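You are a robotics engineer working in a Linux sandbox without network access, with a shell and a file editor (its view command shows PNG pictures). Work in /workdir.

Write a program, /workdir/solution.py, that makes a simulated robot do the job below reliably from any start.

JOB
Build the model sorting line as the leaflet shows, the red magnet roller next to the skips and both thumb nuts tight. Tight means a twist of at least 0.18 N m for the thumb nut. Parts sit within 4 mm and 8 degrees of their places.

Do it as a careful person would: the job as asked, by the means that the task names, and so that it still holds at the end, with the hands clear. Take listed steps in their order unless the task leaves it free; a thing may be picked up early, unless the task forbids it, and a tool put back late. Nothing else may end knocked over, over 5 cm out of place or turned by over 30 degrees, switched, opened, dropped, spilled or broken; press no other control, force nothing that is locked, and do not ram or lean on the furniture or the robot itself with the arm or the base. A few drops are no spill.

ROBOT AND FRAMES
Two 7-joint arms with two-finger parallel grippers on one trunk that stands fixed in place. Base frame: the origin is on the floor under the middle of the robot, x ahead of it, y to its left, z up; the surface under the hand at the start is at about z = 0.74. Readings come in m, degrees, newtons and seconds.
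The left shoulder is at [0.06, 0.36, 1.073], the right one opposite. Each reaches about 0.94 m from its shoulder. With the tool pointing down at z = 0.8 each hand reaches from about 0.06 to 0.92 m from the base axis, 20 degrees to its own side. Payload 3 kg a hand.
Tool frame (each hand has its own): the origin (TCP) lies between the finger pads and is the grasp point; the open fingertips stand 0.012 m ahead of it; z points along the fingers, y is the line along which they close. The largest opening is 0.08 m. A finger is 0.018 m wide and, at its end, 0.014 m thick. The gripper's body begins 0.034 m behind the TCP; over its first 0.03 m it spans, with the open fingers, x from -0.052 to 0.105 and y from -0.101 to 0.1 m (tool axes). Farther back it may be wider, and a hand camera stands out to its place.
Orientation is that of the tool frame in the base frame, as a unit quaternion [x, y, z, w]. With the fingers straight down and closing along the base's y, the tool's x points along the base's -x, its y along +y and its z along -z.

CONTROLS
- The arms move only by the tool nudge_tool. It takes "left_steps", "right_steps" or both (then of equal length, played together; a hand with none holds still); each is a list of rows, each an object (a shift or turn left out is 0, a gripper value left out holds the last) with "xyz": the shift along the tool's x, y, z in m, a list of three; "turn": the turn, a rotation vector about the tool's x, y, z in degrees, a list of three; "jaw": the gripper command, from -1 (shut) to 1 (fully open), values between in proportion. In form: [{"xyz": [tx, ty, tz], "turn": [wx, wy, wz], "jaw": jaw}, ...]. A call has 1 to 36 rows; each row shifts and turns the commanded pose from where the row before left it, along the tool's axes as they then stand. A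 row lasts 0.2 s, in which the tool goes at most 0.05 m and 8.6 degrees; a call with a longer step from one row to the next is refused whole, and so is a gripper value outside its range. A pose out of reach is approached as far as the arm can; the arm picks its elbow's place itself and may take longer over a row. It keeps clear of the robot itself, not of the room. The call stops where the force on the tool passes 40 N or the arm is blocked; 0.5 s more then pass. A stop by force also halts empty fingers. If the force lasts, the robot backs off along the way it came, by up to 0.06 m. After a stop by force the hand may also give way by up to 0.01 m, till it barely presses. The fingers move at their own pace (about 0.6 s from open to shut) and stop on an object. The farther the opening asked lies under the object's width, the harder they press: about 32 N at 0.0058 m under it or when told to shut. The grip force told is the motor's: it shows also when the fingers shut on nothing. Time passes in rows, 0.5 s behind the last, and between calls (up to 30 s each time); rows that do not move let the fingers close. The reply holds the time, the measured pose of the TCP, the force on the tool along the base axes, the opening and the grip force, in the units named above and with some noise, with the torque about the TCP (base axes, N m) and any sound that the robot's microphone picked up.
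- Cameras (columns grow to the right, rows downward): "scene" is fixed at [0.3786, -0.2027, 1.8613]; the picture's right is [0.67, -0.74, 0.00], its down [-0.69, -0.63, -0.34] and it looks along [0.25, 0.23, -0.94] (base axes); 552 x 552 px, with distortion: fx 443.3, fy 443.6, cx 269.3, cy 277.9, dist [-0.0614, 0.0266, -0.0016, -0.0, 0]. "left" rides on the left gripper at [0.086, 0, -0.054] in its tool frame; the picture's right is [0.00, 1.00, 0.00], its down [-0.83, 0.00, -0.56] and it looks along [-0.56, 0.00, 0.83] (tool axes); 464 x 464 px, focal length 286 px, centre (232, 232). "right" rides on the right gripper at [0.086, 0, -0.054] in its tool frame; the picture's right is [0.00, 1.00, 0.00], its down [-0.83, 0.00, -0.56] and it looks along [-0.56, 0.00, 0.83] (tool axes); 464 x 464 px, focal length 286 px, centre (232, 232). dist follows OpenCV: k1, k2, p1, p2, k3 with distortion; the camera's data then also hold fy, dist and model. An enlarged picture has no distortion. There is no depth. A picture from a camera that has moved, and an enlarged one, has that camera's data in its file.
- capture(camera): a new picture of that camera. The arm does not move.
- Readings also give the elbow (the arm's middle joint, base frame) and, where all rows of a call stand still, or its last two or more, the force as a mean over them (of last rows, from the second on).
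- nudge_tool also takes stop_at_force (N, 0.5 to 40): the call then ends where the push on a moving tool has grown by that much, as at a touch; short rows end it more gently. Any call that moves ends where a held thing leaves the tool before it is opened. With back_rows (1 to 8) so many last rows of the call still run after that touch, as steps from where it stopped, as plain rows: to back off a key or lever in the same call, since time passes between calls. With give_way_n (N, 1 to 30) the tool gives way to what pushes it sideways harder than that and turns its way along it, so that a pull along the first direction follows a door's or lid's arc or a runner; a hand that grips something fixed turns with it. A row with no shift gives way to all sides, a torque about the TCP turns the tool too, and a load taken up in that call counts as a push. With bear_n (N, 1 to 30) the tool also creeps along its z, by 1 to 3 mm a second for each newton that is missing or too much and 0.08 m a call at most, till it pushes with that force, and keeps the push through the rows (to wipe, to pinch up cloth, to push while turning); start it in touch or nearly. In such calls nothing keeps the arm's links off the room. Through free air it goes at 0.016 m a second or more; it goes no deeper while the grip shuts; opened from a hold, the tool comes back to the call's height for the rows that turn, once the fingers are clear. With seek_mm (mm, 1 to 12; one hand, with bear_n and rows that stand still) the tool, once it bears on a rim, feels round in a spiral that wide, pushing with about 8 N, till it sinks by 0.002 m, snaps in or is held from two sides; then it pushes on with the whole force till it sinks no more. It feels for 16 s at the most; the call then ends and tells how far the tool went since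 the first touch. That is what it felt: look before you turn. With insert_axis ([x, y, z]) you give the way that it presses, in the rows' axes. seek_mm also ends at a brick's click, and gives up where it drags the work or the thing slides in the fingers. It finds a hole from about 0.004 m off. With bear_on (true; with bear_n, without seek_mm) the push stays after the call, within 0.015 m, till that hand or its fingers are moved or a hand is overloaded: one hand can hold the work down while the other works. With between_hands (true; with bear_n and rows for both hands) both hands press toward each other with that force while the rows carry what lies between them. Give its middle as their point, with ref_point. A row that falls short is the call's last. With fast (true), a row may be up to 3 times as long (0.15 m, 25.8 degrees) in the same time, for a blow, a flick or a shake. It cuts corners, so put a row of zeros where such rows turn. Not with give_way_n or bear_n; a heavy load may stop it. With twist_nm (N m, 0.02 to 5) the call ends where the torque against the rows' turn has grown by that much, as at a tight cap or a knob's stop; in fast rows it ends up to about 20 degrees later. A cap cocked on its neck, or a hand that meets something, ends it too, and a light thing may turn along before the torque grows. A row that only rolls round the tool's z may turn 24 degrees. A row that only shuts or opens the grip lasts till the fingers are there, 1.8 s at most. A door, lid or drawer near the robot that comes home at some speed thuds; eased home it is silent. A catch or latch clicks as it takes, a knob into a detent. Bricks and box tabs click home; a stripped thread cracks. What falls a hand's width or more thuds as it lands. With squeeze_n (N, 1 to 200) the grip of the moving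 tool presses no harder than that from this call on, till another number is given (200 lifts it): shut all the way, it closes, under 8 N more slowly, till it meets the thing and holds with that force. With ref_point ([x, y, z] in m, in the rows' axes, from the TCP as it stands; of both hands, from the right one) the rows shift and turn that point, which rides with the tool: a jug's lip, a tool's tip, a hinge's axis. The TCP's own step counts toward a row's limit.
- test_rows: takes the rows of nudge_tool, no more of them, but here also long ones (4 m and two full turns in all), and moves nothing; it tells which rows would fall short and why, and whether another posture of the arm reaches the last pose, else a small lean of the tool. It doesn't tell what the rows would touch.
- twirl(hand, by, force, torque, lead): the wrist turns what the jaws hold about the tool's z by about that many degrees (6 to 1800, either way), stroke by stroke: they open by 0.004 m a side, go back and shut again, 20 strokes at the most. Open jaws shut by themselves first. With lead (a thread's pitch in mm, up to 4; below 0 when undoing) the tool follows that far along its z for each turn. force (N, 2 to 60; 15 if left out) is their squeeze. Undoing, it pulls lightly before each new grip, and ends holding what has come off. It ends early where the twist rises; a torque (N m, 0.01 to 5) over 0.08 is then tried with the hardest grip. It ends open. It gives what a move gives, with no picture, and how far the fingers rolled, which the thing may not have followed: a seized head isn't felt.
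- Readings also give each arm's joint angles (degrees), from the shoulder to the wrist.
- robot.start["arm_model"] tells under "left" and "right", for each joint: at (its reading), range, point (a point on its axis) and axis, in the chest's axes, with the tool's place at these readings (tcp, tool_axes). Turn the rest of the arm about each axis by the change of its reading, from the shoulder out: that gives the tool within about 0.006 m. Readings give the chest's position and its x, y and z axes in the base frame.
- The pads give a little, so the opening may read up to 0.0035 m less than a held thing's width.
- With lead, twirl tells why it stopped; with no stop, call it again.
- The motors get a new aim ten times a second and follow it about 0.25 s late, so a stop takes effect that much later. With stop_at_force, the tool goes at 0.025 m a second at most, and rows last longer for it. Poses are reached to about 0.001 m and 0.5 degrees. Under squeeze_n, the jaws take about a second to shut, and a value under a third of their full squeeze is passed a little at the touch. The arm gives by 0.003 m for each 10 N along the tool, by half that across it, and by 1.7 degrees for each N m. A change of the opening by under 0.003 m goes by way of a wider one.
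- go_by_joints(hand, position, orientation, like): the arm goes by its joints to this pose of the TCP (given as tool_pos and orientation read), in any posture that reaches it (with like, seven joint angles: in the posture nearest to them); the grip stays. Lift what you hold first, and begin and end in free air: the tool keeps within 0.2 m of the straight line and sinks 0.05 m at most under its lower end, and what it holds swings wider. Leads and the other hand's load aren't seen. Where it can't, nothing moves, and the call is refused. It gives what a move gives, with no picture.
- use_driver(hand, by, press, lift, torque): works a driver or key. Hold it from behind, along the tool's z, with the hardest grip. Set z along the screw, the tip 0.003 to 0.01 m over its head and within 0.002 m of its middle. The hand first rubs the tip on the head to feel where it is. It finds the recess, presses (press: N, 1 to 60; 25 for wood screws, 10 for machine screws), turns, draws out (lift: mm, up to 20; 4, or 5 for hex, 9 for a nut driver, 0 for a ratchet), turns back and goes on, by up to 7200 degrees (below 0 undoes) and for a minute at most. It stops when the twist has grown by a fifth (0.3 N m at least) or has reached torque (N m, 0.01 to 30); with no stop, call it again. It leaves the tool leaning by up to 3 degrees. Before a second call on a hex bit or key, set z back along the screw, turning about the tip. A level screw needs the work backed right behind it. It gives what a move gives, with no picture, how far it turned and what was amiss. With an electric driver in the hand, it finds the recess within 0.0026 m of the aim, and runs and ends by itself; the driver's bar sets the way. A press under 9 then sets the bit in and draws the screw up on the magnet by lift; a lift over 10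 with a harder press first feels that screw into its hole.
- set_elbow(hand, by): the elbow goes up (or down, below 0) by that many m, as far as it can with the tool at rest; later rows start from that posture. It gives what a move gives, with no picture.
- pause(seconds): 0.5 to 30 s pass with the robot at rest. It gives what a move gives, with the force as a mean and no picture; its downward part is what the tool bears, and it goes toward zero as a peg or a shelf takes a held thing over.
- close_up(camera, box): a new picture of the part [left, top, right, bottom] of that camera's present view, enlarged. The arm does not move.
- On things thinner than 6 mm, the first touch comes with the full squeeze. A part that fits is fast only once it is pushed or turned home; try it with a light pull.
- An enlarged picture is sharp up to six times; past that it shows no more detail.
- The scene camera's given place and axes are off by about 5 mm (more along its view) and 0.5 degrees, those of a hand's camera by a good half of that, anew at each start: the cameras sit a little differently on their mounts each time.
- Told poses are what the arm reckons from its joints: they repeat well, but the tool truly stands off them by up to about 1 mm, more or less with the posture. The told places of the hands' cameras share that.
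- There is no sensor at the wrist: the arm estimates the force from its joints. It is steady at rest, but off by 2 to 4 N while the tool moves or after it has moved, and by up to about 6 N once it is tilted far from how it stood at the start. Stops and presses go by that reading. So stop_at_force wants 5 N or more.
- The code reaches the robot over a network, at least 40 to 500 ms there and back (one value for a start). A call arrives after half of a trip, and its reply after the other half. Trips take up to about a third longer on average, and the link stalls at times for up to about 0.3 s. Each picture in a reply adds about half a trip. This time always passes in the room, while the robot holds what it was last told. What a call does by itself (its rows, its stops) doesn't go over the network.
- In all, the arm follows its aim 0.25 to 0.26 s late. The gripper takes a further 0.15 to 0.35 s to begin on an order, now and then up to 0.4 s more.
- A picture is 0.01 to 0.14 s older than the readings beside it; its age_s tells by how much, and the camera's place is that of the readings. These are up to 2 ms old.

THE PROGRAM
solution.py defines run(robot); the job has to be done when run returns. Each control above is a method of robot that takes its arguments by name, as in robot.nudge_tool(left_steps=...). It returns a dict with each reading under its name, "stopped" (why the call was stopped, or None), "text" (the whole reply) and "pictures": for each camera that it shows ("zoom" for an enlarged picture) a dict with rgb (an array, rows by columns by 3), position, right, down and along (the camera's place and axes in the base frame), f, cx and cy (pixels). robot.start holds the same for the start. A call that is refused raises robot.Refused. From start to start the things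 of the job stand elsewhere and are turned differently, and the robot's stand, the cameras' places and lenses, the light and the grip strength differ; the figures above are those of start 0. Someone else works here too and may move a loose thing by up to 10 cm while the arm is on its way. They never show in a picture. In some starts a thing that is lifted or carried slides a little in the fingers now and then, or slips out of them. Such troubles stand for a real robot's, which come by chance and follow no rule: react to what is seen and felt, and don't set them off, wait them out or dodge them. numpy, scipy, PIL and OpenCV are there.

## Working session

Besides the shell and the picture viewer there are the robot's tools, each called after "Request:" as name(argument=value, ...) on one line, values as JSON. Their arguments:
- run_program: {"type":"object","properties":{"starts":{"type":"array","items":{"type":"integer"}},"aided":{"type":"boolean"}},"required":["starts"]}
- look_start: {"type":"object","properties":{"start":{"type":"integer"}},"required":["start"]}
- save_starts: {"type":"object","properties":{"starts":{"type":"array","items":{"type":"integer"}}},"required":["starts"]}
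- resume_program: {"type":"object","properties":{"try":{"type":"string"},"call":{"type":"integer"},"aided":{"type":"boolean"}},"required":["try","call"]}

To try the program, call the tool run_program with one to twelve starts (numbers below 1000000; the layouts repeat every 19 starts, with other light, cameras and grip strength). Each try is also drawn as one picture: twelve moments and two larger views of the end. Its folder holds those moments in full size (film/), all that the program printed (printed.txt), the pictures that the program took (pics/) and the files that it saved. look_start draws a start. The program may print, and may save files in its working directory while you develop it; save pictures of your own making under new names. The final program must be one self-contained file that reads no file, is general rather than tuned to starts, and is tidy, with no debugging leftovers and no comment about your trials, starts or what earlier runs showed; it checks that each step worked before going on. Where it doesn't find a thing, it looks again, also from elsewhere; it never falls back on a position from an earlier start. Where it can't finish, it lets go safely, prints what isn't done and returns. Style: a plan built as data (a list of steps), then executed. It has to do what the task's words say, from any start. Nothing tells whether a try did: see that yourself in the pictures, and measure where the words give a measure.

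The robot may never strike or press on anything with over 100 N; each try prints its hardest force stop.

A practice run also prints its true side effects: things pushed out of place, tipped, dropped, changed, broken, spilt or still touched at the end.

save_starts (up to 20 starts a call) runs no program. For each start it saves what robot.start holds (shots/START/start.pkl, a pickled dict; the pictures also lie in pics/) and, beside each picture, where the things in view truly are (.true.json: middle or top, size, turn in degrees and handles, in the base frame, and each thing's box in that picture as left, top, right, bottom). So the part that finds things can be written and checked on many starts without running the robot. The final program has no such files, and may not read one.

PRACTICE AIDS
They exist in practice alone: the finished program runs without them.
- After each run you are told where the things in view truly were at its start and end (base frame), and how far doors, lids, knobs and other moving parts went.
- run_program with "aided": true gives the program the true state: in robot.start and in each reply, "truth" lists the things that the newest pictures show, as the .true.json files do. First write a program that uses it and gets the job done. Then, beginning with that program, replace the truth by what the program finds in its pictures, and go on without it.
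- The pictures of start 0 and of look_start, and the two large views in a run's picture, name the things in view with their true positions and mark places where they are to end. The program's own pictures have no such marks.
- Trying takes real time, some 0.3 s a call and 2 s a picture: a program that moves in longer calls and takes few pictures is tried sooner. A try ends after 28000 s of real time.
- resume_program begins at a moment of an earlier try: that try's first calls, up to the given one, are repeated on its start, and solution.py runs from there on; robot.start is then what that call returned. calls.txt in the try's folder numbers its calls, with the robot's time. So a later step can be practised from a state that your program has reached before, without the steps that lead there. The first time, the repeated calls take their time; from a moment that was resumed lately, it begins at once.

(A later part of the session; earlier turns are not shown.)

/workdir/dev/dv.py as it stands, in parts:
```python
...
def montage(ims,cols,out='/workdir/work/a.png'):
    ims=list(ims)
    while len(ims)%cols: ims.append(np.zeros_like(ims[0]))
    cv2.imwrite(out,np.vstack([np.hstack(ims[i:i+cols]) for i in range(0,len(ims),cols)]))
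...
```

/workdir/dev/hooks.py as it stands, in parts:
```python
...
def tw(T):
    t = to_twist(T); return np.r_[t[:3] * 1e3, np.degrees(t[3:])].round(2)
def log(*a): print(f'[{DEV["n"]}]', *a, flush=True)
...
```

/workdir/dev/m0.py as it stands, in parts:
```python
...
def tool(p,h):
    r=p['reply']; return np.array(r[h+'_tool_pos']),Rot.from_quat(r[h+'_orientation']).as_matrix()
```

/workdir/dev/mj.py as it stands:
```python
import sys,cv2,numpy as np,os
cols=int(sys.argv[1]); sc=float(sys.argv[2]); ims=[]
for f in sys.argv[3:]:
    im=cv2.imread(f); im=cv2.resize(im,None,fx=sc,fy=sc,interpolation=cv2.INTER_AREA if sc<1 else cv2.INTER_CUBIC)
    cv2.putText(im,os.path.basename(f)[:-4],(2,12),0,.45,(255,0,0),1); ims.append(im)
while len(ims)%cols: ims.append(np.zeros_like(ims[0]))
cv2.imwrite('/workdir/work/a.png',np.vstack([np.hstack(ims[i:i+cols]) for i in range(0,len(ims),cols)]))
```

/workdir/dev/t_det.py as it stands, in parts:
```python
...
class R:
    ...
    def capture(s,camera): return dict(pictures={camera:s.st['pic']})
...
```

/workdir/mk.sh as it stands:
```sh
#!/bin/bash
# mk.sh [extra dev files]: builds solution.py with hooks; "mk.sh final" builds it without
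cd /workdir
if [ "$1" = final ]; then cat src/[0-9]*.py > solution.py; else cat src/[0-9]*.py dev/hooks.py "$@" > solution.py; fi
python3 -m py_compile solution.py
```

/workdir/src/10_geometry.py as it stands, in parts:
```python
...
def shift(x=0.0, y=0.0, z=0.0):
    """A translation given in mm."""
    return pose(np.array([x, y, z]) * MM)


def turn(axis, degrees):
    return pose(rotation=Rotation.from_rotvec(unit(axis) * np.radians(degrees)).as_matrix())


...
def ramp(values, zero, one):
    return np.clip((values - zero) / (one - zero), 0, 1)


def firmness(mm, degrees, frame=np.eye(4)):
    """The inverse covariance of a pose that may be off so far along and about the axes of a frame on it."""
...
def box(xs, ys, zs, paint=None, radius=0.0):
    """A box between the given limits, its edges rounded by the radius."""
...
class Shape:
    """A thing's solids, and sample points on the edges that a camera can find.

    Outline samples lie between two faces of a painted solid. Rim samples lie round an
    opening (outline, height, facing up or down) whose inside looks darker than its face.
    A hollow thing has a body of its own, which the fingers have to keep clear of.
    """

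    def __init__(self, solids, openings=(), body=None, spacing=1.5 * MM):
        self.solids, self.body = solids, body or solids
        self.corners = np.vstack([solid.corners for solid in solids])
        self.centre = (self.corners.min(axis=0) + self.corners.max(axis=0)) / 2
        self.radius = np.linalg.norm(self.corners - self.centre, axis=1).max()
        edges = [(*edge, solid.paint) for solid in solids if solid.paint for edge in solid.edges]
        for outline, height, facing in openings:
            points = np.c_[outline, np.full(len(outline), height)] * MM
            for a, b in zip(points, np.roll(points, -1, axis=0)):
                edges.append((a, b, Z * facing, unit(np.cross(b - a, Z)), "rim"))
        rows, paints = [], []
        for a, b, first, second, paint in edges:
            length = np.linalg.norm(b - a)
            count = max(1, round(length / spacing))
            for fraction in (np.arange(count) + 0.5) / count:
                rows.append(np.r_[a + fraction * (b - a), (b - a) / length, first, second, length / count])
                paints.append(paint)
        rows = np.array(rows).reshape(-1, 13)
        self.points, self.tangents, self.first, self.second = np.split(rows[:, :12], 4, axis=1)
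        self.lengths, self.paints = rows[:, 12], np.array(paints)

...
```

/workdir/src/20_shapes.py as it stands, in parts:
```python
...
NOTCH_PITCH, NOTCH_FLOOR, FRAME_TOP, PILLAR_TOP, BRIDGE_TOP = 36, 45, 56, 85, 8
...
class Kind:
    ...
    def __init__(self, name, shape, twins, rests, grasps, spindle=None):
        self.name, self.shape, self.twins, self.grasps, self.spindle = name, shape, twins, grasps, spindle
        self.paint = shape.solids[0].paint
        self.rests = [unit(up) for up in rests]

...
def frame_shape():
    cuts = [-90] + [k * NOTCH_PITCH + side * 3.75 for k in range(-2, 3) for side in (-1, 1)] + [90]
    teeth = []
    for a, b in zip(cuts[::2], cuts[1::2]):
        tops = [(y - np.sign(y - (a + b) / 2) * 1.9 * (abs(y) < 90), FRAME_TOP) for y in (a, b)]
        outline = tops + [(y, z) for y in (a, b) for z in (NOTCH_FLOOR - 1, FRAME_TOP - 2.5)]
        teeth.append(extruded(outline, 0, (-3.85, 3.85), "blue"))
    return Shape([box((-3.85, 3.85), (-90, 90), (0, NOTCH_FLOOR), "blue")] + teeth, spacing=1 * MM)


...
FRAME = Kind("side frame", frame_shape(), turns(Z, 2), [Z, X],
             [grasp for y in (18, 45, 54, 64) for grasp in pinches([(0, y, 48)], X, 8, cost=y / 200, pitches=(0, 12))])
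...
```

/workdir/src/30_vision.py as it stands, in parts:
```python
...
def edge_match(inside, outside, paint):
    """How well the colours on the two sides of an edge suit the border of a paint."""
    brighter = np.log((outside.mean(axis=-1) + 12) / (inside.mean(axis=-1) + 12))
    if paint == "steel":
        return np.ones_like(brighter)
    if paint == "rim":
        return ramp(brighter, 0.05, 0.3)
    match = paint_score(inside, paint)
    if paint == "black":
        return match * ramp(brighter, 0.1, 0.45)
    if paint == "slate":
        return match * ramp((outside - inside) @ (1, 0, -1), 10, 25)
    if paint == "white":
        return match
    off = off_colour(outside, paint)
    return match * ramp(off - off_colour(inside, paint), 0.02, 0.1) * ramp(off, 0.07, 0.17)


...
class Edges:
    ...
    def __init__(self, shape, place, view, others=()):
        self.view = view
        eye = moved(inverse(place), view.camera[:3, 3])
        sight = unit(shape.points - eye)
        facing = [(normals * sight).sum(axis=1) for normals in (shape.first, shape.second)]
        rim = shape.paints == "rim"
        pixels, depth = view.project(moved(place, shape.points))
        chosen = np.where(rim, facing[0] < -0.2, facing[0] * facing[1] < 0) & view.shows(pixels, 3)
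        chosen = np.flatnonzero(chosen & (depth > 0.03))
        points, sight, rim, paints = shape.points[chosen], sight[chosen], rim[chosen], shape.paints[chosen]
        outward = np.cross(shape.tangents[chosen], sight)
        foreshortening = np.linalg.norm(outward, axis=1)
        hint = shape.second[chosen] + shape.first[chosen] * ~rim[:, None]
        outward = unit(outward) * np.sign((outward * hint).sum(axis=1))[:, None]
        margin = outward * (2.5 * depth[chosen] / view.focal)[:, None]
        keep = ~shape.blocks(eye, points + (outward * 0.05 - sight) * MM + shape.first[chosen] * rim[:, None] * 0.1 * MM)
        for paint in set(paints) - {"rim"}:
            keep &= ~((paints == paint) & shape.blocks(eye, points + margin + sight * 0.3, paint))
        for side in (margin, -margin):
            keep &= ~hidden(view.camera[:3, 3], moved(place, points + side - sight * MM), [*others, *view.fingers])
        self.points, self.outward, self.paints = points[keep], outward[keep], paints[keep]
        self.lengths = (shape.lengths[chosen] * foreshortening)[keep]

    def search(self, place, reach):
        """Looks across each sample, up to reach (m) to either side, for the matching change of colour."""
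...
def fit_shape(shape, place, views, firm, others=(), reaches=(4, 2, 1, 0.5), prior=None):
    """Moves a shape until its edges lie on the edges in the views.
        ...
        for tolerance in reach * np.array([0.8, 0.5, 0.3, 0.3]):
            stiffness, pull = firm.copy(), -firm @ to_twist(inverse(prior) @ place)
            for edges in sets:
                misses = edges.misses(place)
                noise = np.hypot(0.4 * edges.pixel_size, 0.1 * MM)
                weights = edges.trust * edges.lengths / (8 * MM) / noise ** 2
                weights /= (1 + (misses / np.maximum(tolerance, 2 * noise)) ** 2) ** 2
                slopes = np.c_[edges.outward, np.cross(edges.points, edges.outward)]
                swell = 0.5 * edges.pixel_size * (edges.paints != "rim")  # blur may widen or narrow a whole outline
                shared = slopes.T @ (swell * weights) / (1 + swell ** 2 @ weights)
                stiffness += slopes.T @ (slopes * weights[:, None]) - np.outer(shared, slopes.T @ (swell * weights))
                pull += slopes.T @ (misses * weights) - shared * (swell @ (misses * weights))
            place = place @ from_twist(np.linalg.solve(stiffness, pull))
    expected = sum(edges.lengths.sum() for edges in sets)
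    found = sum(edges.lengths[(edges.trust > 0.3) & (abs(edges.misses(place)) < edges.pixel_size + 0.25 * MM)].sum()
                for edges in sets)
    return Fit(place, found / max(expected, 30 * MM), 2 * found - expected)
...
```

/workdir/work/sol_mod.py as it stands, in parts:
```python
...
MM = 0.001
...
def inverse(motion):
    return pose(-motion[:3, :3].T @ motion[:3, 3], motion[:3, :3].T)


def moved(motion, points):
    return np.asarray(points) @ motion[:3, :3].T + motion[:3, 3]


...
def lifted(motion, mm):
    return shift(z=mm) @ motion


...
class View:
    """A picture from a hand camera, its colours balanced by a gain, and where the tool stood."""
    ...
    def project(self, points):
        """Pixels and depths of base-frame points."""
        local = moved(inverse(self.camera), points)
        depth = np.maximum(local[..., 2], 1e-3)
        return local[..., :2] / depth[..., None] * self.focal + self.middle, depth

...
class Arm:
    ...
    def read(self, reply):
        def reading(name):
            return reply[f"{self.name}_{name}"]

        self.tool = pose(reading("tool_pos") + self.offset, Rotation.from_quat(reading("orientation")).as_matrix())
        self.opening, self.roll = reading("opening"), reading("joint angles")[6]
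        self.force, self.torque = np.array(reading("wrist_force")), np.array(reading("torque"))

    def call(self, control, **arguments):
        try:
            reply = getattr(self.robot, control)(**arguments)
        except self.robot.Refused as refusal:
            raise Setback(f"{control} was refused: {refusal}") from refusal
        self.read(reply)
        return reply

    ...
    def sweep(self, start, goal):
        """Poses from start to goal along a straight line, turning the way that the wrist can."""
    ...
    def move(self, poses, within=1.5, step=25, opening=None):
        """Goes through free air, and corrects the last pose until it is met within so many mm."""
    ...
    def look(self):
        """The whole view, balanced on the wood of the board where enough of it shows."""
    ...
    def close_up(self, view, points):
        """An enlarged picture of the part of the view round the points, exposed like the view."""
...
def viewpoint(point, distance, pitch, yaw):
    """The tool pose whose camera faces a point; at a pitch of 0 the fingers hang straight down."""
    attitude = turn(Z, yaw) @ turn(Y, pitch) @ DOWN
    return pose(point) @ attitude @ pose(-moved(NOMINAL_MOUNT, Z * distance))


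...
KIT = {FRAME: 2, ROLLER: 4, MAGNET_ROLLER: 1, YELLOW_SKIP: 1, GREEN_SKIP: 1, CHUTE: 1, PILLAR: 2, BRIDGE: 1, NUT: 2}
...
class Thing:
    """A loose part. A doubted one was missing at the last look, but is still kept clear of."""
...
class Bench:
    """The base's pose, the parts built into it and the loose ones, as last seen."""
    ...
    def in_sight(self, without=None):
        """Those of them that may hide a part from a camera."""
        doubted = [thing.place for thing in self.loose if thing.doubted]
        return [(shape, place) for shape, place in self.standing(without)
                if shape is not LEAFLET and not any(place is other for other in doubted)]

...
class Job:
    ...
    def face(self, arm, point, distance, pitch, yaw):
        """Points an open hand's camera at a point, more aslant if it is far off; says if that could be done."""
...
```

View /workdir/work/a.png

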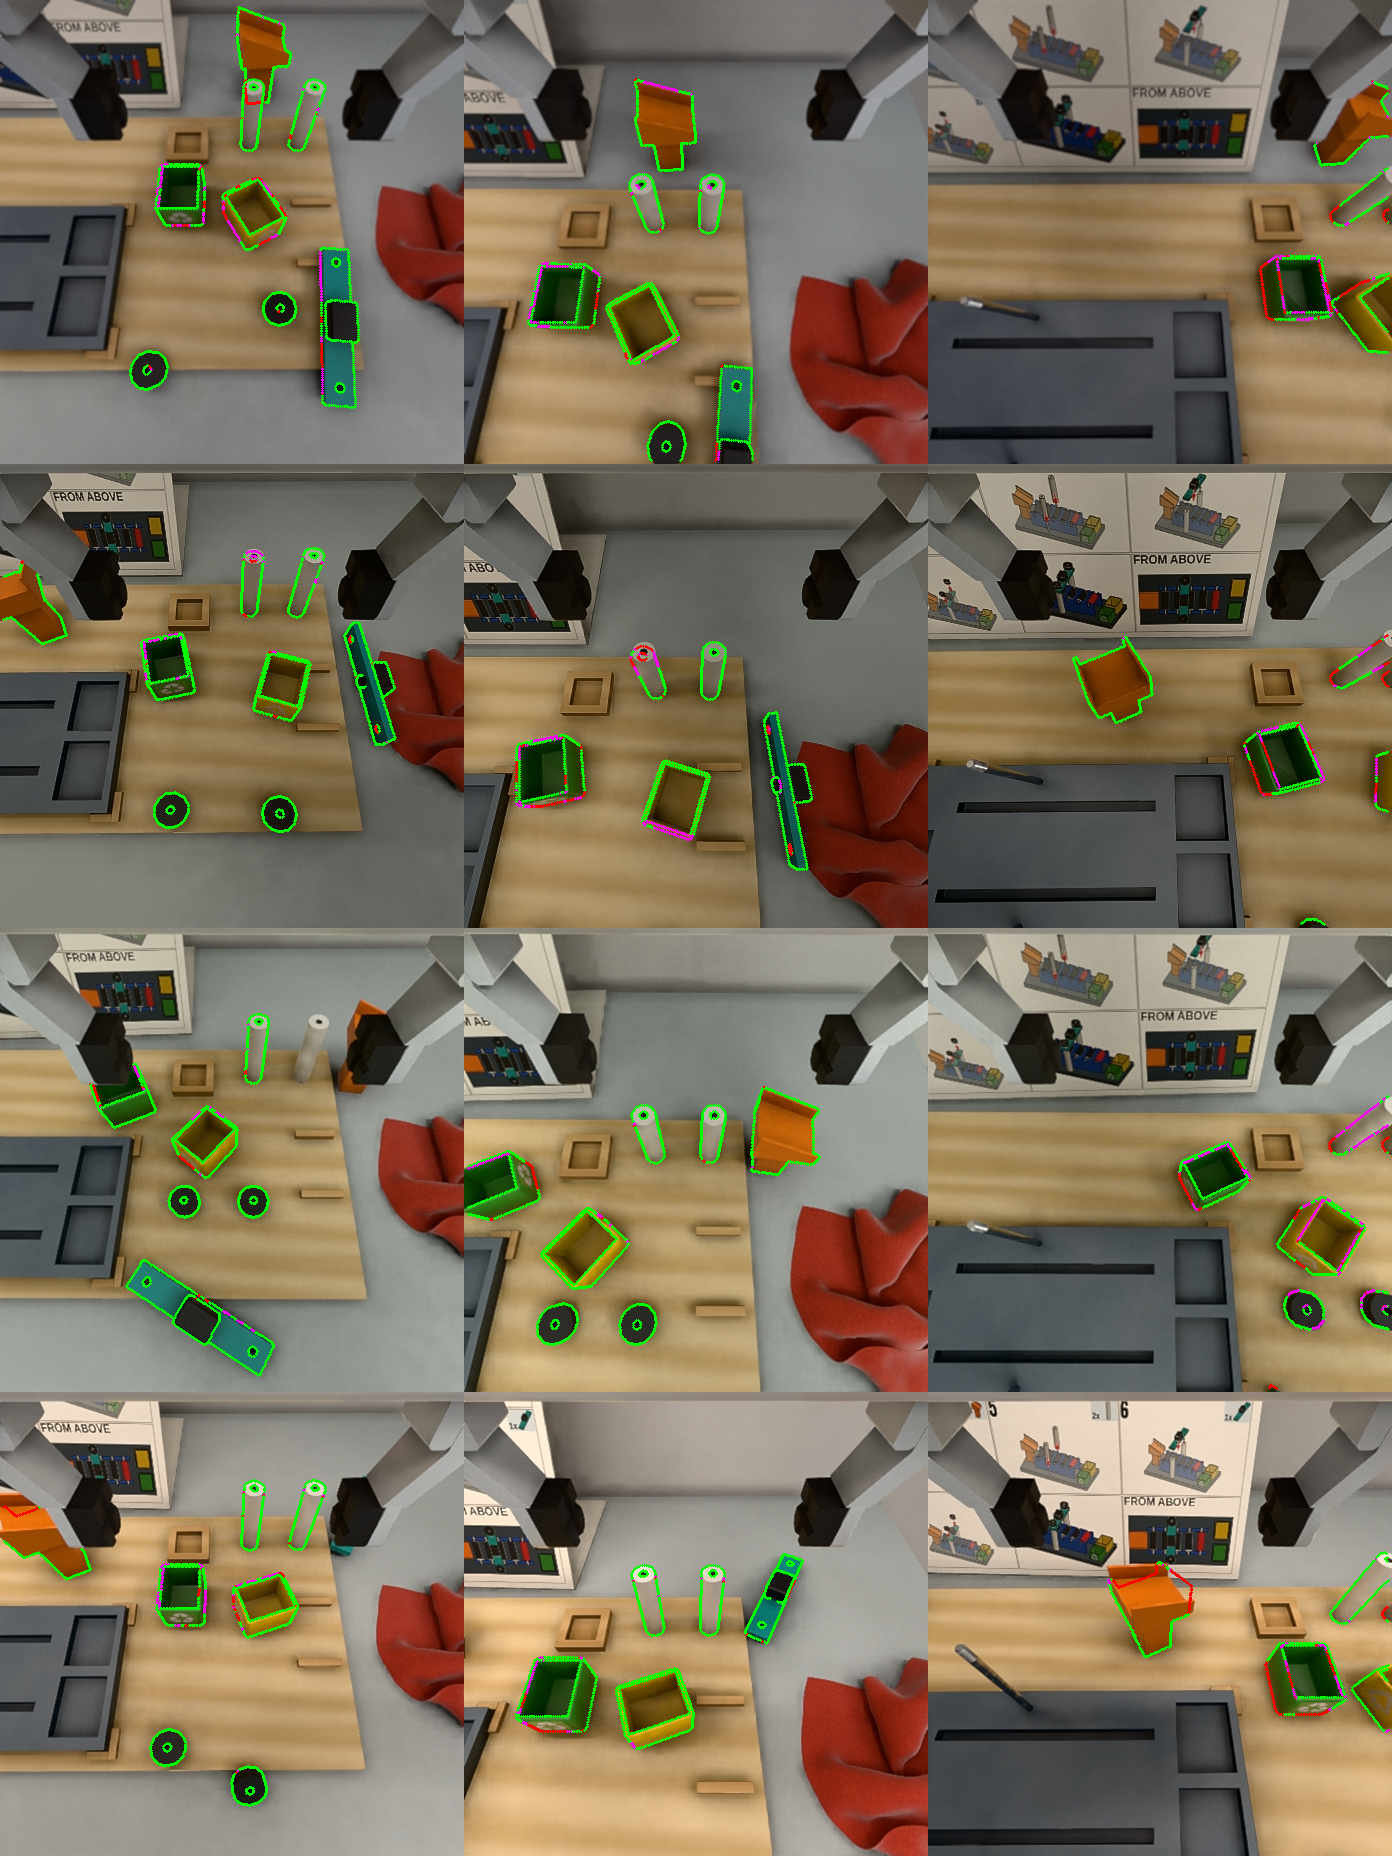

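```bash
cd /workdir && sed -i "s/for f in sys.argv\[3:\]:/for f in [f for f in sys.argv[3:] if f[-3:] in ('jpg','png')]:/" dev/mj.py && cd runs/010_start5/dbg && python3 ../../../dev/mj.py 3 1 026* 034* 036* 042* 049* 051*
```

```text
(no output)
```

View /workdir/work/a.png

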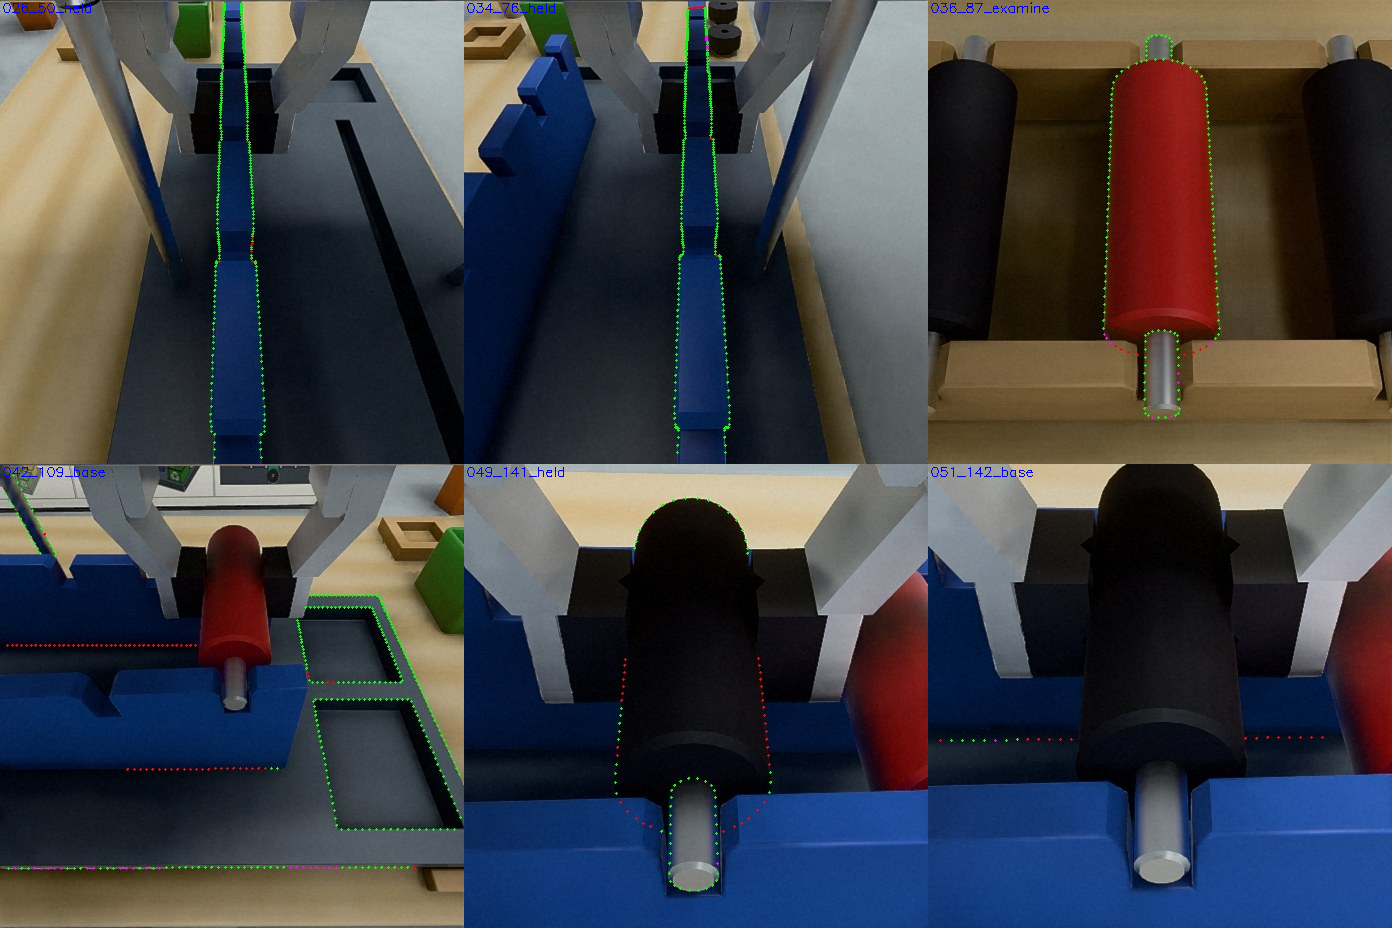

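```bash
cd /workdir && cat > solution.py <<'E'
import numpy as np
def run(robot):
    print(list(robot.start.keys()))
    def go(**row):
        r = robot.nudge_tool(left_steps=[row, {}, {}]); print(row, np.round(np.array(r['left_tool_pos'])*1e3,1), r['left_wrist_force'], r['left_torque'], (r['stopped'] or '')[:30]); return r
    for k in range(20):
        r = go(xyz=[0,0,0.001])
        if r['left_wrist_force'][2] > 22: break
    robot.capture(camera='left')
    r=robot.nudge_tool(left_steps=[{'jaw':-0.5},{},{},{}]); print(r['text'][-500:])
    go(xyz=[0,0,-0.03])
E
```

```text
(no output)
```

Request:
resume_program(try="runs/010_start5", call=54)

```text
start 5: the program ran to its end; ended at 123 s after 23 calls; force stops 0; side effects: none; picture: runs/011_start5/film.png
truly, at the start (base frame, m): side frame middle [0.722, 0.275, 0.779], turned -90.0 degrees; pillar middle [0.765, -0.31, 0.79], turned -90.0 degrees; green skip middle [0.68, -0.235, 0.768], turned -90.0 degrees; side frame middle [0.778, 0.275, 0.779], turned -90.0 degrees; pillar middle [0.765, -0.37, 0.79], turned -90.0 degrees; yellow skip middle [0.68, -0.31, 0.768], turned -90.0 degrees; roller middle [0.625, 0.354, 0.762], turned -90.0 degrees; roller middle [0.625, 0.274, 0.762], turned -90.0 degrees; roller middle [0.625, 0.234, 0.762], turned -90.0 degrees; roller middle [0.625, 0.194, 0.762], turned -90.0 degrees; magnet roller middle [0.625, 0.314, 0.762], turned -90.0 degrees; feed chute middle [0.842, -0.31, 0.79], turned -171.0 degrees; camera bridge middle [0.645, -0.377, 0.767], turned -90.0 degrees; thumb nut middle [0.543, -0.225, 0.756], turned -151.0 degrees; thumb nut middle [0.541, -0.288, 0.756], turned -35.0 degrees; orange t-shirt middle [0.604,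 0.557, 0.77], its own corners (two of the hem, then the upper outer ends) [[0.636, 0.568, 0.748], [0.61, 0.575, 0.741], [0.546, 0.643, 0.741], [0.631, 0.457, 0.742]], the middle of its top edge [0.56, 0.54, 0.742], 22% lying open
truly, at the end (base frame, m): side frame middle [0.722, 0.275, 0.779], turned -90.0 degrees; pillar middle [0.765, -0.31, 0.79], turned -90.0 degrees; green skip middle [0.68, -0.235, 0.768], turned -90.0 degrees; side frame middle [0.634, -0.01, 0.782], turned -90.0 degrees; pillar middle [0.765, -0.37, 0.79], turned -90.0 degrees; yellow skip middle [0.68, -0.31, 0.768], turned -90.0 degrees; roller middle [0.625, 0.354, 0.762], turned -90.0 degrees; roller middle [0.625, 0.274, 0.762], turned -90.0 degrees; roller middle [0.625, 0.234, 0.762], turned -90.0 degrees; magnet roller middle [0.625, 0.314, 0.762], turned -90.0 degrees; feed chute middle [0.842, -0.31, 0.79], turned -171.0 degrees; camera bridge middle [0.645, -0.377, 0.767], turned -90.0 degrees; thumb nut middle [0.543, -0.225, 0.756], turned -151.0 degrees; thumb nut middle [0.541, -0.288, 0.756], turned -35.0 degrees; sorting line base middle [0.6, -0.017, 0.809], turned -90.0 degrees; sorting line board middle [0.66, -0.01, 0.753], turned -90.0 degrees
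ip_force', 'left_joint angles', 'left_elbow', 'right_tool_pos', 'right_orientation', 'right_wrist_force', 'right_mean force', 'right_torque', 'right_opening', 'right_grip_force', 'right_joint angles', 'right_elbow', "left joints allow a turn about the tool's z of", 'chest position', 'chest axes', 'pictures', 'arm_model']
{'xyz': [0, 0, 0.001]} [634.8 -28.2 812.9] [0.8, -1.5, 0.0] [0.13, 0.05, 0.06] 
{'xyz': [0, 0, 0.001]} [634.8 -28.2 813.2] [0.7, -1.4, -0.1] [0.15, 0.06, 0.02] 
{'xyz': [0, 0, 0.001]} [634.9 -28.3 811.8] [0.9, -1.4, 0.2] [0.16, 0.06, 0.03] 
{'xyz': [0, 0, 0.001]} [634.7 -28.1 810.6] [0.9, -1.5, 0.2] [0.21, 0.1, 0.07] 
{'xyz': [0, 0, 0.001]} [634.8 -28.1 809.6] [0.9, -0.9, 1.1] [0.2, 0.12, 0.12] 
{'xyz': [0, 0, 0.001]} [634.8 -27.9 809.3] [1.0, -0.1, 3.2] [0.15, 0.2, 0.14] 
{'xyz': [0, 0, 0.001]} [634.6 -27.9 809.2] [1.6, 1.3, 3.7] [0.12, 0.18, 0.15] 
{'xyz': [0, 0, 0.001]} [634.  -27.9 805.8] [1.6, -0.3, -0.4] [0.34, 0.14, 0.05] 
{'xyz': [0, 0, 0.001]} [634.7 -28.  805.7] [0.1, 0.6, 0.0] [0.23, 0.14, 0.03] 
{'xyz': [0, 0, 0.001]} [634.8 -28.  804.8] [0.8, -0.7, 0.5] [0.14, 0.15, 0.1] 
{'xyz': [0, 0, 0.001]} [634.8 -28.1 804.3] [0.8, -2.2, 2.1] [0.3, 0.11, 0.09] 
{'xyz': [0, 0, 0.001]} [634.6 -28.5 804.1] [0.8, -2.2, 3.1] [0.39, 0.11, 0.1] 
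{'xyz': [0, 0, 0.001]} [634.8 -28.1 803.5] [0.5, -2.5, 4.5] [0.5, 0.15, 0.12] 
{'xyz': [0, 0, 0.001]} [634.7 -28.3 802.6] [0.0, -2.5, 5.2] [0.55, 0.12, 0.12] 
{'xyz': [0, 0, 0.001]} [634.8 -28.3 802.6] [-0.8, -1.5, 7.8] [0.48, 0.16, 0.1] 
{'xyz': [0, 0, 0.001]} [634.9 -28.4 802.6] [-1.5, -0.6, 9.7] [0.43, 0.21, 0.09] 
{'xyz': [0, 0, 0.001]} [635.1 -28.4 802.5] [-2.4, 0.1, 11.6] [0.42, 0.21, 0.08] 
{'xyz': [0, 0, 0.001]} [635.2 -28.5 802.5] [-3.1, 0.8, 13.5] [0.38, 0.2, 0.1] 
{'xyz': [0, 0, 0.001]} [635.1 -28.6 802.5] [-1.9, 0.0, 14.4] [0.38, 0.18, 0.05] 
{'xyz': [0, 0, 0.001]} [635.5 -28.9 802.6] [-4.2, 1.7, 17.2] [0.33, 0.27, 0.08] 
s: [0.4203, -0.5298, 1.0102]
right_orientation: [-0.001, 1.0, 0.001, -0.002]
right_wrist_force: [1.3, -1.2, -0.6]
right_mean force: [1.46, -1.22, -0.56]
right_torque: [0.05, 0.23, 0.21]
right_opening: 0.08
right_grip_force: 0.1
right_joint angles: [-5.0, -22.6, -20.2, 150.5, -9.8, 51.4, -17.8]
right_elbow: [0.0079, -0.3841, 1.394]
left joints allow a turn about the tool's z of: [180.0, -200.0]
chest position: [-0.0001, -0.0, 1.0729]
chest axes: [[1.0, 0.0, 0.0], [0.0, 1.0, 0.0], [0.0, 0.0, 1.0]]
{'xyz': [0, 0, -0.03]} [634.4 -28.6 824.7] [0.6, -2.3, -0.3] [0.25, 0.1, 0.11]
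```

```bash
cd /workdir/dev && cat > hv.py <<'E'
from dv import *
KINDS={k.name:k for k in KIT}
class A: pass
def load(path):
    d=pickle.load(open(path,'rb')); a=A(); a.tool,a.opening,a.mount=d['tool'],d['opening'],d['mount']
    v=View(d['pic'],a,d['gain']); v.rgb=np.asarray(d['pic']['rgb']); B=Bench(); st=d['state']; B.base=st['base']
    B.built=[(KINDS[k],s) for k,s in st['built']]
    for k,p,db in st['loose']: t=Thing(KINDS[k],p); t.doubted=db; B.loose.append(t)
    return d,v,B
E
python3 - <<'E'
from hv import *
import matplotlib
E
python3 - <<'E'
from hv import *
ims=[]
for f in ('023','026','031','034'):
    d,v,B=load(glob.glob(f'/workdir/runs/010_start5/dbg/{f}*.pkl')[0]); place=v.tool@inverse(d['grasp'])
    ys=np.arange(-100,100,.125); im=[]
    pts=np.array([[(x,y,56) for y in ys] for x in np.arange(-6,6,.125)])*MM
    px=v.project(moved(place,pts.reshape(-1,3)))[0].reshape(len(pts),-1,2).astype(np.float32)
    im=cv2.remap(v.rgb[:,:,::-1].astype(np.float32),px,None,cv2.INTER_CUBIC); im=np.clip(im*2.2,0,255).astype(np.uint8)
    for k in range(-2,3):
        for o in (-5.65,-3.75,3.75,5.65): c=int((k*36+o+100)*8); im[:12,c]=(0,0,255)
    ims.append(im)
montage(ims,1)
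E
```

```text
Traceback (most recent call last):
  File "<stdin>", line 2, in <module>
ModuleNotFoundError: No module named 'matplotlib'
```

View /workdir/work/a.png

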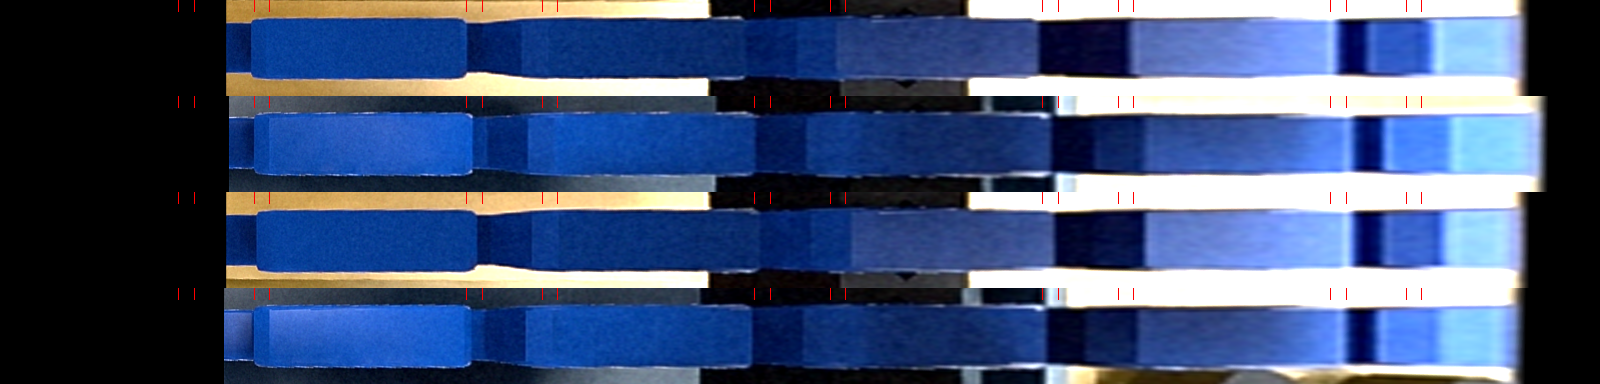

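```bash
cd /workdir && python3 - <<'E'
p='src/10_geometry.py'; s=open(p).read()
s=s.replace('''    opening (outline, height, facing up or down) whose inside looks darker than its face.
''','''    opening (outline, height, facing up or down) whose inside looks darker than its face.
    Steps are edges (two ends, two normals) behind which the same paint lies in shade.
''')
s=s.replace("def __init__(self, solids, openings=(), body=None, spacing=1.5 * MM):","def __init__(self, solids, openings=(), body=None, steps=(), spacing=1.5 * MM):")
s=s.replace('''        for outline, height, facing in openings:
''','''        edges += [(*edge, "step") for edge in steps]
        for outline, height, facing in openings:
''')
open(p,'w').write(s)
p='src/20_shapes.py'; s=open(p).read()
s=s.replace('''    return Shape([box((-3.85, 3.85), (-90, 90), (0, NOTCH_FLOOR), "blue")] + teeth, spacing=1 * MM)''','''    steps = [(a * (0.7, 1, 1), b * (0.7, 1, 1), *normals) for tooth in teeth for a, b, *normals in tooth.edges
             if a[0] != b[0] and a[2] > (FRAME_TOP - 3) * MM and abs(a[1]) < 85 * MM]
    return Shape([box((-3.85, 3.85), (-90, 90), (0, NOTCH_FLOOR), "blue")] + teeth, steps=steps, spacing=1 * MM)''')
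open(p,'w').write(s)
p='src/30_vision.py'; s=open(p).read()
s=s.replace('''        return ramp(brighter, 0.05, 0.3)
''','''        return ramp(brighter, 0.05, 0.3)
    if paint == "step":
        return ramp(brighter, -0.03, -0.15)
''')
s=s.replace('''swell = 0.5 * edges.pixel_size * (edges.paints != "rim")  # blur may widen or narrow a whole outline''','''swell = 0.5 * edges.pixel_size * edges.outline  # blur may widen or narrow a whole outline''')
s=s.replace('''        self.lengths = (shape.lengths[chosen] * foreshortening)[keep]
''','''        self.lengths = (shape.lengths[chosen] * foreshortening)[keep]
        self.outline = ~np.isin(self.paints, ("rim", "step"))
''')
open(p,'w').write(s)
E
cd dev; python3 - <<'E'
from hv import *
ims=[]
for f in ('023','024','026','031','032','034'):
    d,v,B=load(glob.glob(f'/workdir/runs/010_start5/dbg/{f}*.pkl')[0]); g=FRAME.grasps[0].tool
    g=[x for x in FRAME.grasps if np.allclose(x.tool[:3,3],(0,.018,.048)) and x.tool[1,0]<-.99][0].tool
    for dx,dz,p in ((0,0,0),(2,2,2),(-3,4,-4)):
        place=v.tool@shift(dx,0,dz)@turn(Y,p)@inverse(g)
        fit=fit_shape(FRAME.shape,place,[v],firmness((5,.5,5),(1.5,10,1.5),g),B.in_sight(),(4,2.5,1.5,1,.5))
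        print(f,tw(inverse(v.tool)@fit.place@g),round(fit.support,2),'foot',(moved(inverse(v.tool)@fit.place,(0,0,0))*1e3).round(2))
E
cd ../runs/010_start5/dbg && python3 ../../../dev/mj.py 3 1 027* 033* 035*
```

```text
023 [ 0.42  0.02  0.17  0.19 -0.62 -0.06] 0.99 foot [17.9  -0.16 48.36]
023 [-0.18 -0.    2.69  0.14  0.96 -0.05] 0.9 foot [18.62 -0.13 50.39]
023 [ 0.41  0.02  0.18  0.19 -0.63 -0.06] 0.99 foot [17.88 -0.16 48.37]
024 [ 0.43  0.02  0.09  0.03 -0.33 -0.15] 1.0 foot [18.15 -0.06 48.2 ]
024 [ 0.43  0.02  0.1   0.03 -0.33 -0.15] 1.0 foot [18.16 -0.06 48.2 ]
024 [-1.6   0.    1.41 -0.06 -1.36 -0.11] 0.93 foot [15.25  0.02 49.82]
026 [ 0.44 -0.02  0.12  0.45 -0.3  -0.15] 0.95 foot [18.19 -0.44 48.21]
026 [ 0.44 -0.02  0.13  0.46 -0.29 -0.15] 0.95 foot [18.2  -0.45 48.21]
026 [-1.58  0.    1.37  0.19 -1.32 -0.12] 0.92 foot [15.31 -0.2  49.78]
031 [-0.28  0.03 -0.5   0.07 -0.34 -0.1 ] 1.0 foot [17.44 -0.06 47.61]
031 [-0.28  0.03 -0.49  0.07 -0.34 -0.1 ] 1.0 foot [17.44 -0.06 47.61]
031 [-0.28  0.03 -0.49  0.07 -0.34 -0.1 ] 1.0 foot [17.43 -0.06 47.62]
032 [-0.28  0.01 -0.57  0.11  0.06 -0.14] 0.99 foot [17.78 -0.13 47.41]
032 [-0.28  0.01 -0.56  0.11  0.07 -0.14] 0.99 foot [17.79 -0.13 47.41]
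032 [-0.28  0.01 -0.56  0.13  0.06 -0.14] 0.99 foot [17.77 -0.15 47.42]
034 [-0.25  0.04 -0.54  0.18  0.15 -0.17] 0.96 foot [17.88 -0.16 47.41]
034 [-0.24  0.04 -0.54  0.17  0.15 -0.17] 0.96 foot [17.88 -0.16 47.42]
034 [-0.25  0.04 -0.53  0.18  0.14 -0.17] 0.97 foot [17.87 -0.16 47.42]
```

View /workdir/work/a.png

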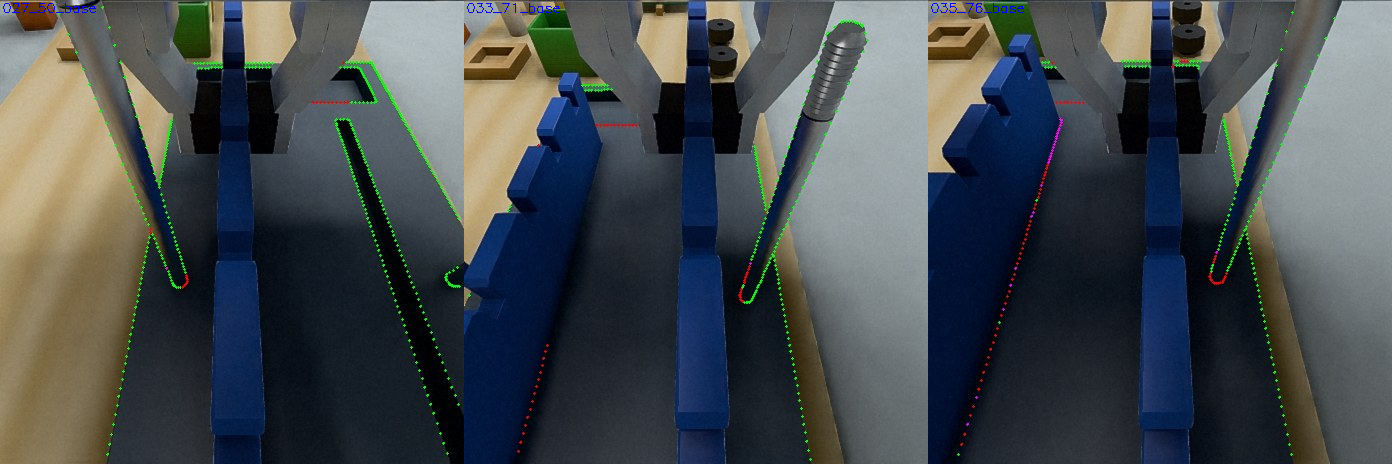

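```bash
cd /workdir && cat > dev/r_x.py <<'E'
def dev_run(robot):
    job = Job(robot); R, Lf = job.arms
    goal = viewpoint((0.634, -0.10, 0.77), 0.22, -18, 35)
    R.move(R.sweep(R.tool, lifted(goal, 60)) + [goal], within=10)
    def shot(tag):
        v = R.look(); ims = [v.rgb[::-1, ::-1, ::-1]]
        for p in ((0.634, -0.095, 0.767), (0.634, 0.075, 0.767)):
            z = R.close_up(v, np.array(p) + np.array([[0.004, 0.004, 0.004], [-0.004, -0.004, -0.004]])); ims.append(z.rgb[::-1, ::-1, ::-1])
        cv2.imwrite(f'x_{tag}.png', np.hstack(ims))
    shot(0)
    for k in range(5):
        Lf.call('nudge_tool', left_steps=[{'xyz': [0, 0, .001]}, {}, {}]); log(Lf.tool[:3, 3] * 1e3, Lf.force)
    shot(1)
E
./mk.sh dev/r_x.py
```

```text
(no output)
```

Request:
resume_program(try="runs/010_start5", call=54)

```text
start 5: the program ran to its end; ended at 103 s after 4 calls; force stops 0; side effects: line side1 is still touched; picture: runs/012_start5/film.png
truly, at the start (base frame, m): side frame middle [0.722, 0.275, 0.779], turned -90.0 degrees; pillar middle [0.765, -0.31, 0.79], turned -90.0 degrees; green skip middle [0.68, -0.235, 0.768], turned -90.0 degrees; side frame middle [0.778, 0.275, 0.779], turned -90.0 degrees; pillar middle [0.765, -0.37, 0.79], turned -90.0 degrees; yellow skip middle [0.68, -0.31, 0.768], turned -90.0 degrees; roller middle [0.625, 0.354, 0.762], turned -90.0 degrees; roller middle [0.625, 0.274, 0.762], turned -90.0 degrees; roller middle [0.625, 0.234, 0.762], turned -90.0 degrees; roller middle [0.625, 0.194, 0.762], turned -90.0 degrees; magnet roller middle [0.625, 0.314, 0.762], turned -90.0 degrees; feed chute middle [0.842, -0.31, 0.79], turned -171.0 degrees; camera bridge middle [0.645, -0.377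, 0.767], turned -90.0 degrees; thumb nut middle [0.543, -0.225, 0.756], turned -151.0 degrees; thumb nut middle [0.541, -0.288, 0.756], turned -35.0 degrees; orange t-shirt middle [0.604, 0.557, 0.77], its own corners (two of the hem, then the upper outer ends) [[0.636, 0.568, 0.748], [0.61, 0.575, 0.741], [0.546, 0.643, 0.741], [0.631, 0.457, 0.742]], the middle of its top edge [0.56, 0.54, 0.742], 22% lying open
truly, at the end (base frame, m): side frame middle [0.722, 0.275, 0.779], turned -90.0 degrees; pillar middle [0.765, -0.31, 0.79], turned -90.0 degrees; green skip middle [0.68, -0.235, 0.768], turned -90.0 degrees; side frame middle [0.634, -0.01, 0.793], turned -90.0 degrees; pillar middle [0.765, -0.37, 0.79], turned -90.0 degrees; yellow skip middle [0.68, -0.31, 0.768], turned -90.0 degrees; roller middle [0.625, 0.354, 0.762], turned -90.0 degrees; roller middle [0.625, 0.274, 0.762], turned -90.0 degrees; roller middle [0.625, 0.234, 0.762], turned -90.0 degrees; magnet roller middle [0.625, 0.314, 0.762], turned -90.0 degrees; feed chute middle [0.842, -0.31, 0.79], turned -171.0 degrees; camera bridge middle [0.645, -0.377, 0.767], turned -90.0 degrees; thumb nut middle [0.543, -0.225, 0.756], turned -151.0 degrees; thumb nut middle [0.541, -0.288, 0.756], turned -35.0 degrees; sorting line base middle [0.6, -0.017, 0.809], turned -90.0 degrees; sorting line board middle [0.66, -0.01, 0.753], turned -90.0 degrees
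[4] SETBACK the right arm does not reach its pose
[4] Traceback (most recent call last):
  File "solution.py", line 1478, in run
    try: (globals().get('dev_run') or _run)(robot)
         ~~~~~~~~~~~~~~~~~~~~~~~~~~~~~~~~~~^^^^^^^
  File "solution.py", line 1484, in dev_run
    R.move(R.sweep(R.tool, lifted(goal, 60)) + [goal], within=10)
    ~~~~~~^^^^^^^^^^^^^^^^^^^^^^^^^^^^^^^^^^^^^^^^^^^^^^^^^^^^^^^
  File "solution.py", line 1374, in <lambda>
    setattr(obj, name, lambda *a, **k: f(old, *a, **k))
                                       ~^^^^^^^^^^^^^^
  File "solution.py", line 1464, in _
    n0 = DEV['n']; old(s, poses, within, *a, **k)
                   ~~~^^^^^^^^^^^^^^^^^^^^^^^^^^^
  File "solution.py", line 814, in move
    raise Setback(f"the {self.name} arm does not reach its pose")
<run_path>.Setback: the right arm does not reach its pose

[4] END cpu 1 real 11
```

```bash
cd /workdir && sed -i 's/0.77), 0.22, -18, 35)/0.77), 0.33, -32, 25)/; s/    R.move(R.sweep(R.tool, lifted(goal, 60)) + \[goal\], within=10)/    R.glide(R.sweep(R.tool, lifted(goal, 30)) + [goal]); log(tw(inverse(goal) @ R.tool))/' dev/r_x.py && ./mk.sh dev/r_x.py
```

```text
(no output)
```

Request:
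resume_program(try="runs/010_start5", call=54)

```text
start 5: the program ran to its end; ended at 108 s after 12 calls; force stops 0; side effects: line side1 is still touched; picture: runs/013_start5/film.png
truly, at the start (base frame, m): side frame middle [0.722, 0.275, 0.779], turned -90.0 degrees; pillar middle [0.765, -0.31, 0.79], turned -90.0 degrees; green skip middle [0.68, -0.235, 0.768], turned -90.0 degrees; side frame middle [0.778, 0.275, 0.779], turned -90.0 degrees; pillar middle [0.765, -0.37, 0.79], turned -90.0 degrees; yellow skip middle [0.68, -0.31, 0.768], turned -90.0 degrees; roller middle [0.625, 0.354, 0.762], turned -90.0 degrees; roller middle [0.625, 0.274, 0.762], turned -90.0 degrees; roller middle [0.625, 0.234, 0.762], turned -90.0 degrees; roller middle [0.625, 0.194, 0.762], turned -90.0 degrees; magnet roller middle [0.625, 0.314, 0.762], turned -90.0 degrees; feed chute middle [0.842, -0.31, 0.79], turned -171.0 degrees; camera bridge middle [0.645, -0.377, 0.767], turned -90.0 degrees; thumb nut middle [0.543, -0.225, 0.756], turned -151.0 degrees; thumb nut middle [0.541, -0.288, 0.756], turned -35.0 degrees; orange t-shirt middle [0.604, 0.557, 0.77], its own corners (two of the hem, then the upper outer ends) [[0.636, 0.568, 0.748], [0.61, 0.575, 0.741], [0.546, 0.643, 0.741], [0.631, 0.457, 0.742]], the middle of its top edge [0.56, 0.54, 0.742], 22% lying open
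truly, at the end (base frame, m): side frame middle [0.722, 0.275, 0.779], turned -90.0 degrees; pillar middle [0.765, -0.31, 0.79], turned -90.0 degrees; green skip middle [0.68, -0.235, 0.768], turned -90.0 degrees; side frame middle [0.634, -0.01, 0.788], turned -90.0 degrees; pillar middle [0.765, -0.37, 0.79], turned -90.0 degrees; yellow skip middle [0.68, -0.31, 0.768], turned -90.0 degrees; roller middle [0.625, 0.354, 0.762], turned -90.0 degrees; roller middle [0.625, 0.274, 0.762], turned -90.0 degrees; roller middle [0.625, 0.234, 0.762], turned -90.0 degrees; roller middle [0.625, 0.194, 0.762], turned -90.0 degrees; magnet roller middle [0.625, 0.314, 0.762], turned -90.0 degrees; feed chute middle [0.842, -0.31, 0.79], turned -171.0 degrees; camera bridge middle [0.645, -0.377, 0.767], turned -90.0 degrees; thumb nut middle [0.543, -0.225, 0.756], turned -151.0 degrees; thumb nut middle [0.541, -0.288, 0.756], turned -35.0 degrees; sorting line base middle [0.6, -0.017, 0.809], turned -90.0 degrees
[1] [ 0.94 -0.42  1.77  0.34 -0.02  0.04]
[5] [634.7 -28.5 813.8] [ 0.8 -1.3  0.5]
[6] [634.5 -28.1 813. ] [ 0.6 -1.5  1.1]
[7] [634.6 -28.2 811.5] [ 0.3 -1.4  0.9]
[8] [634.5 -28.2 810.4] [ 0.3 -1.4  1.1]
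[9] [634.6 -28.2 809.5] [ 0.4 -0.5  2. ]
[12] END cpu 1 real 20
```

```bash
cd /workdir && python3 dev/mj.py 1 1 runs/013_start5/x_*.png
```

```text
(no output)
```

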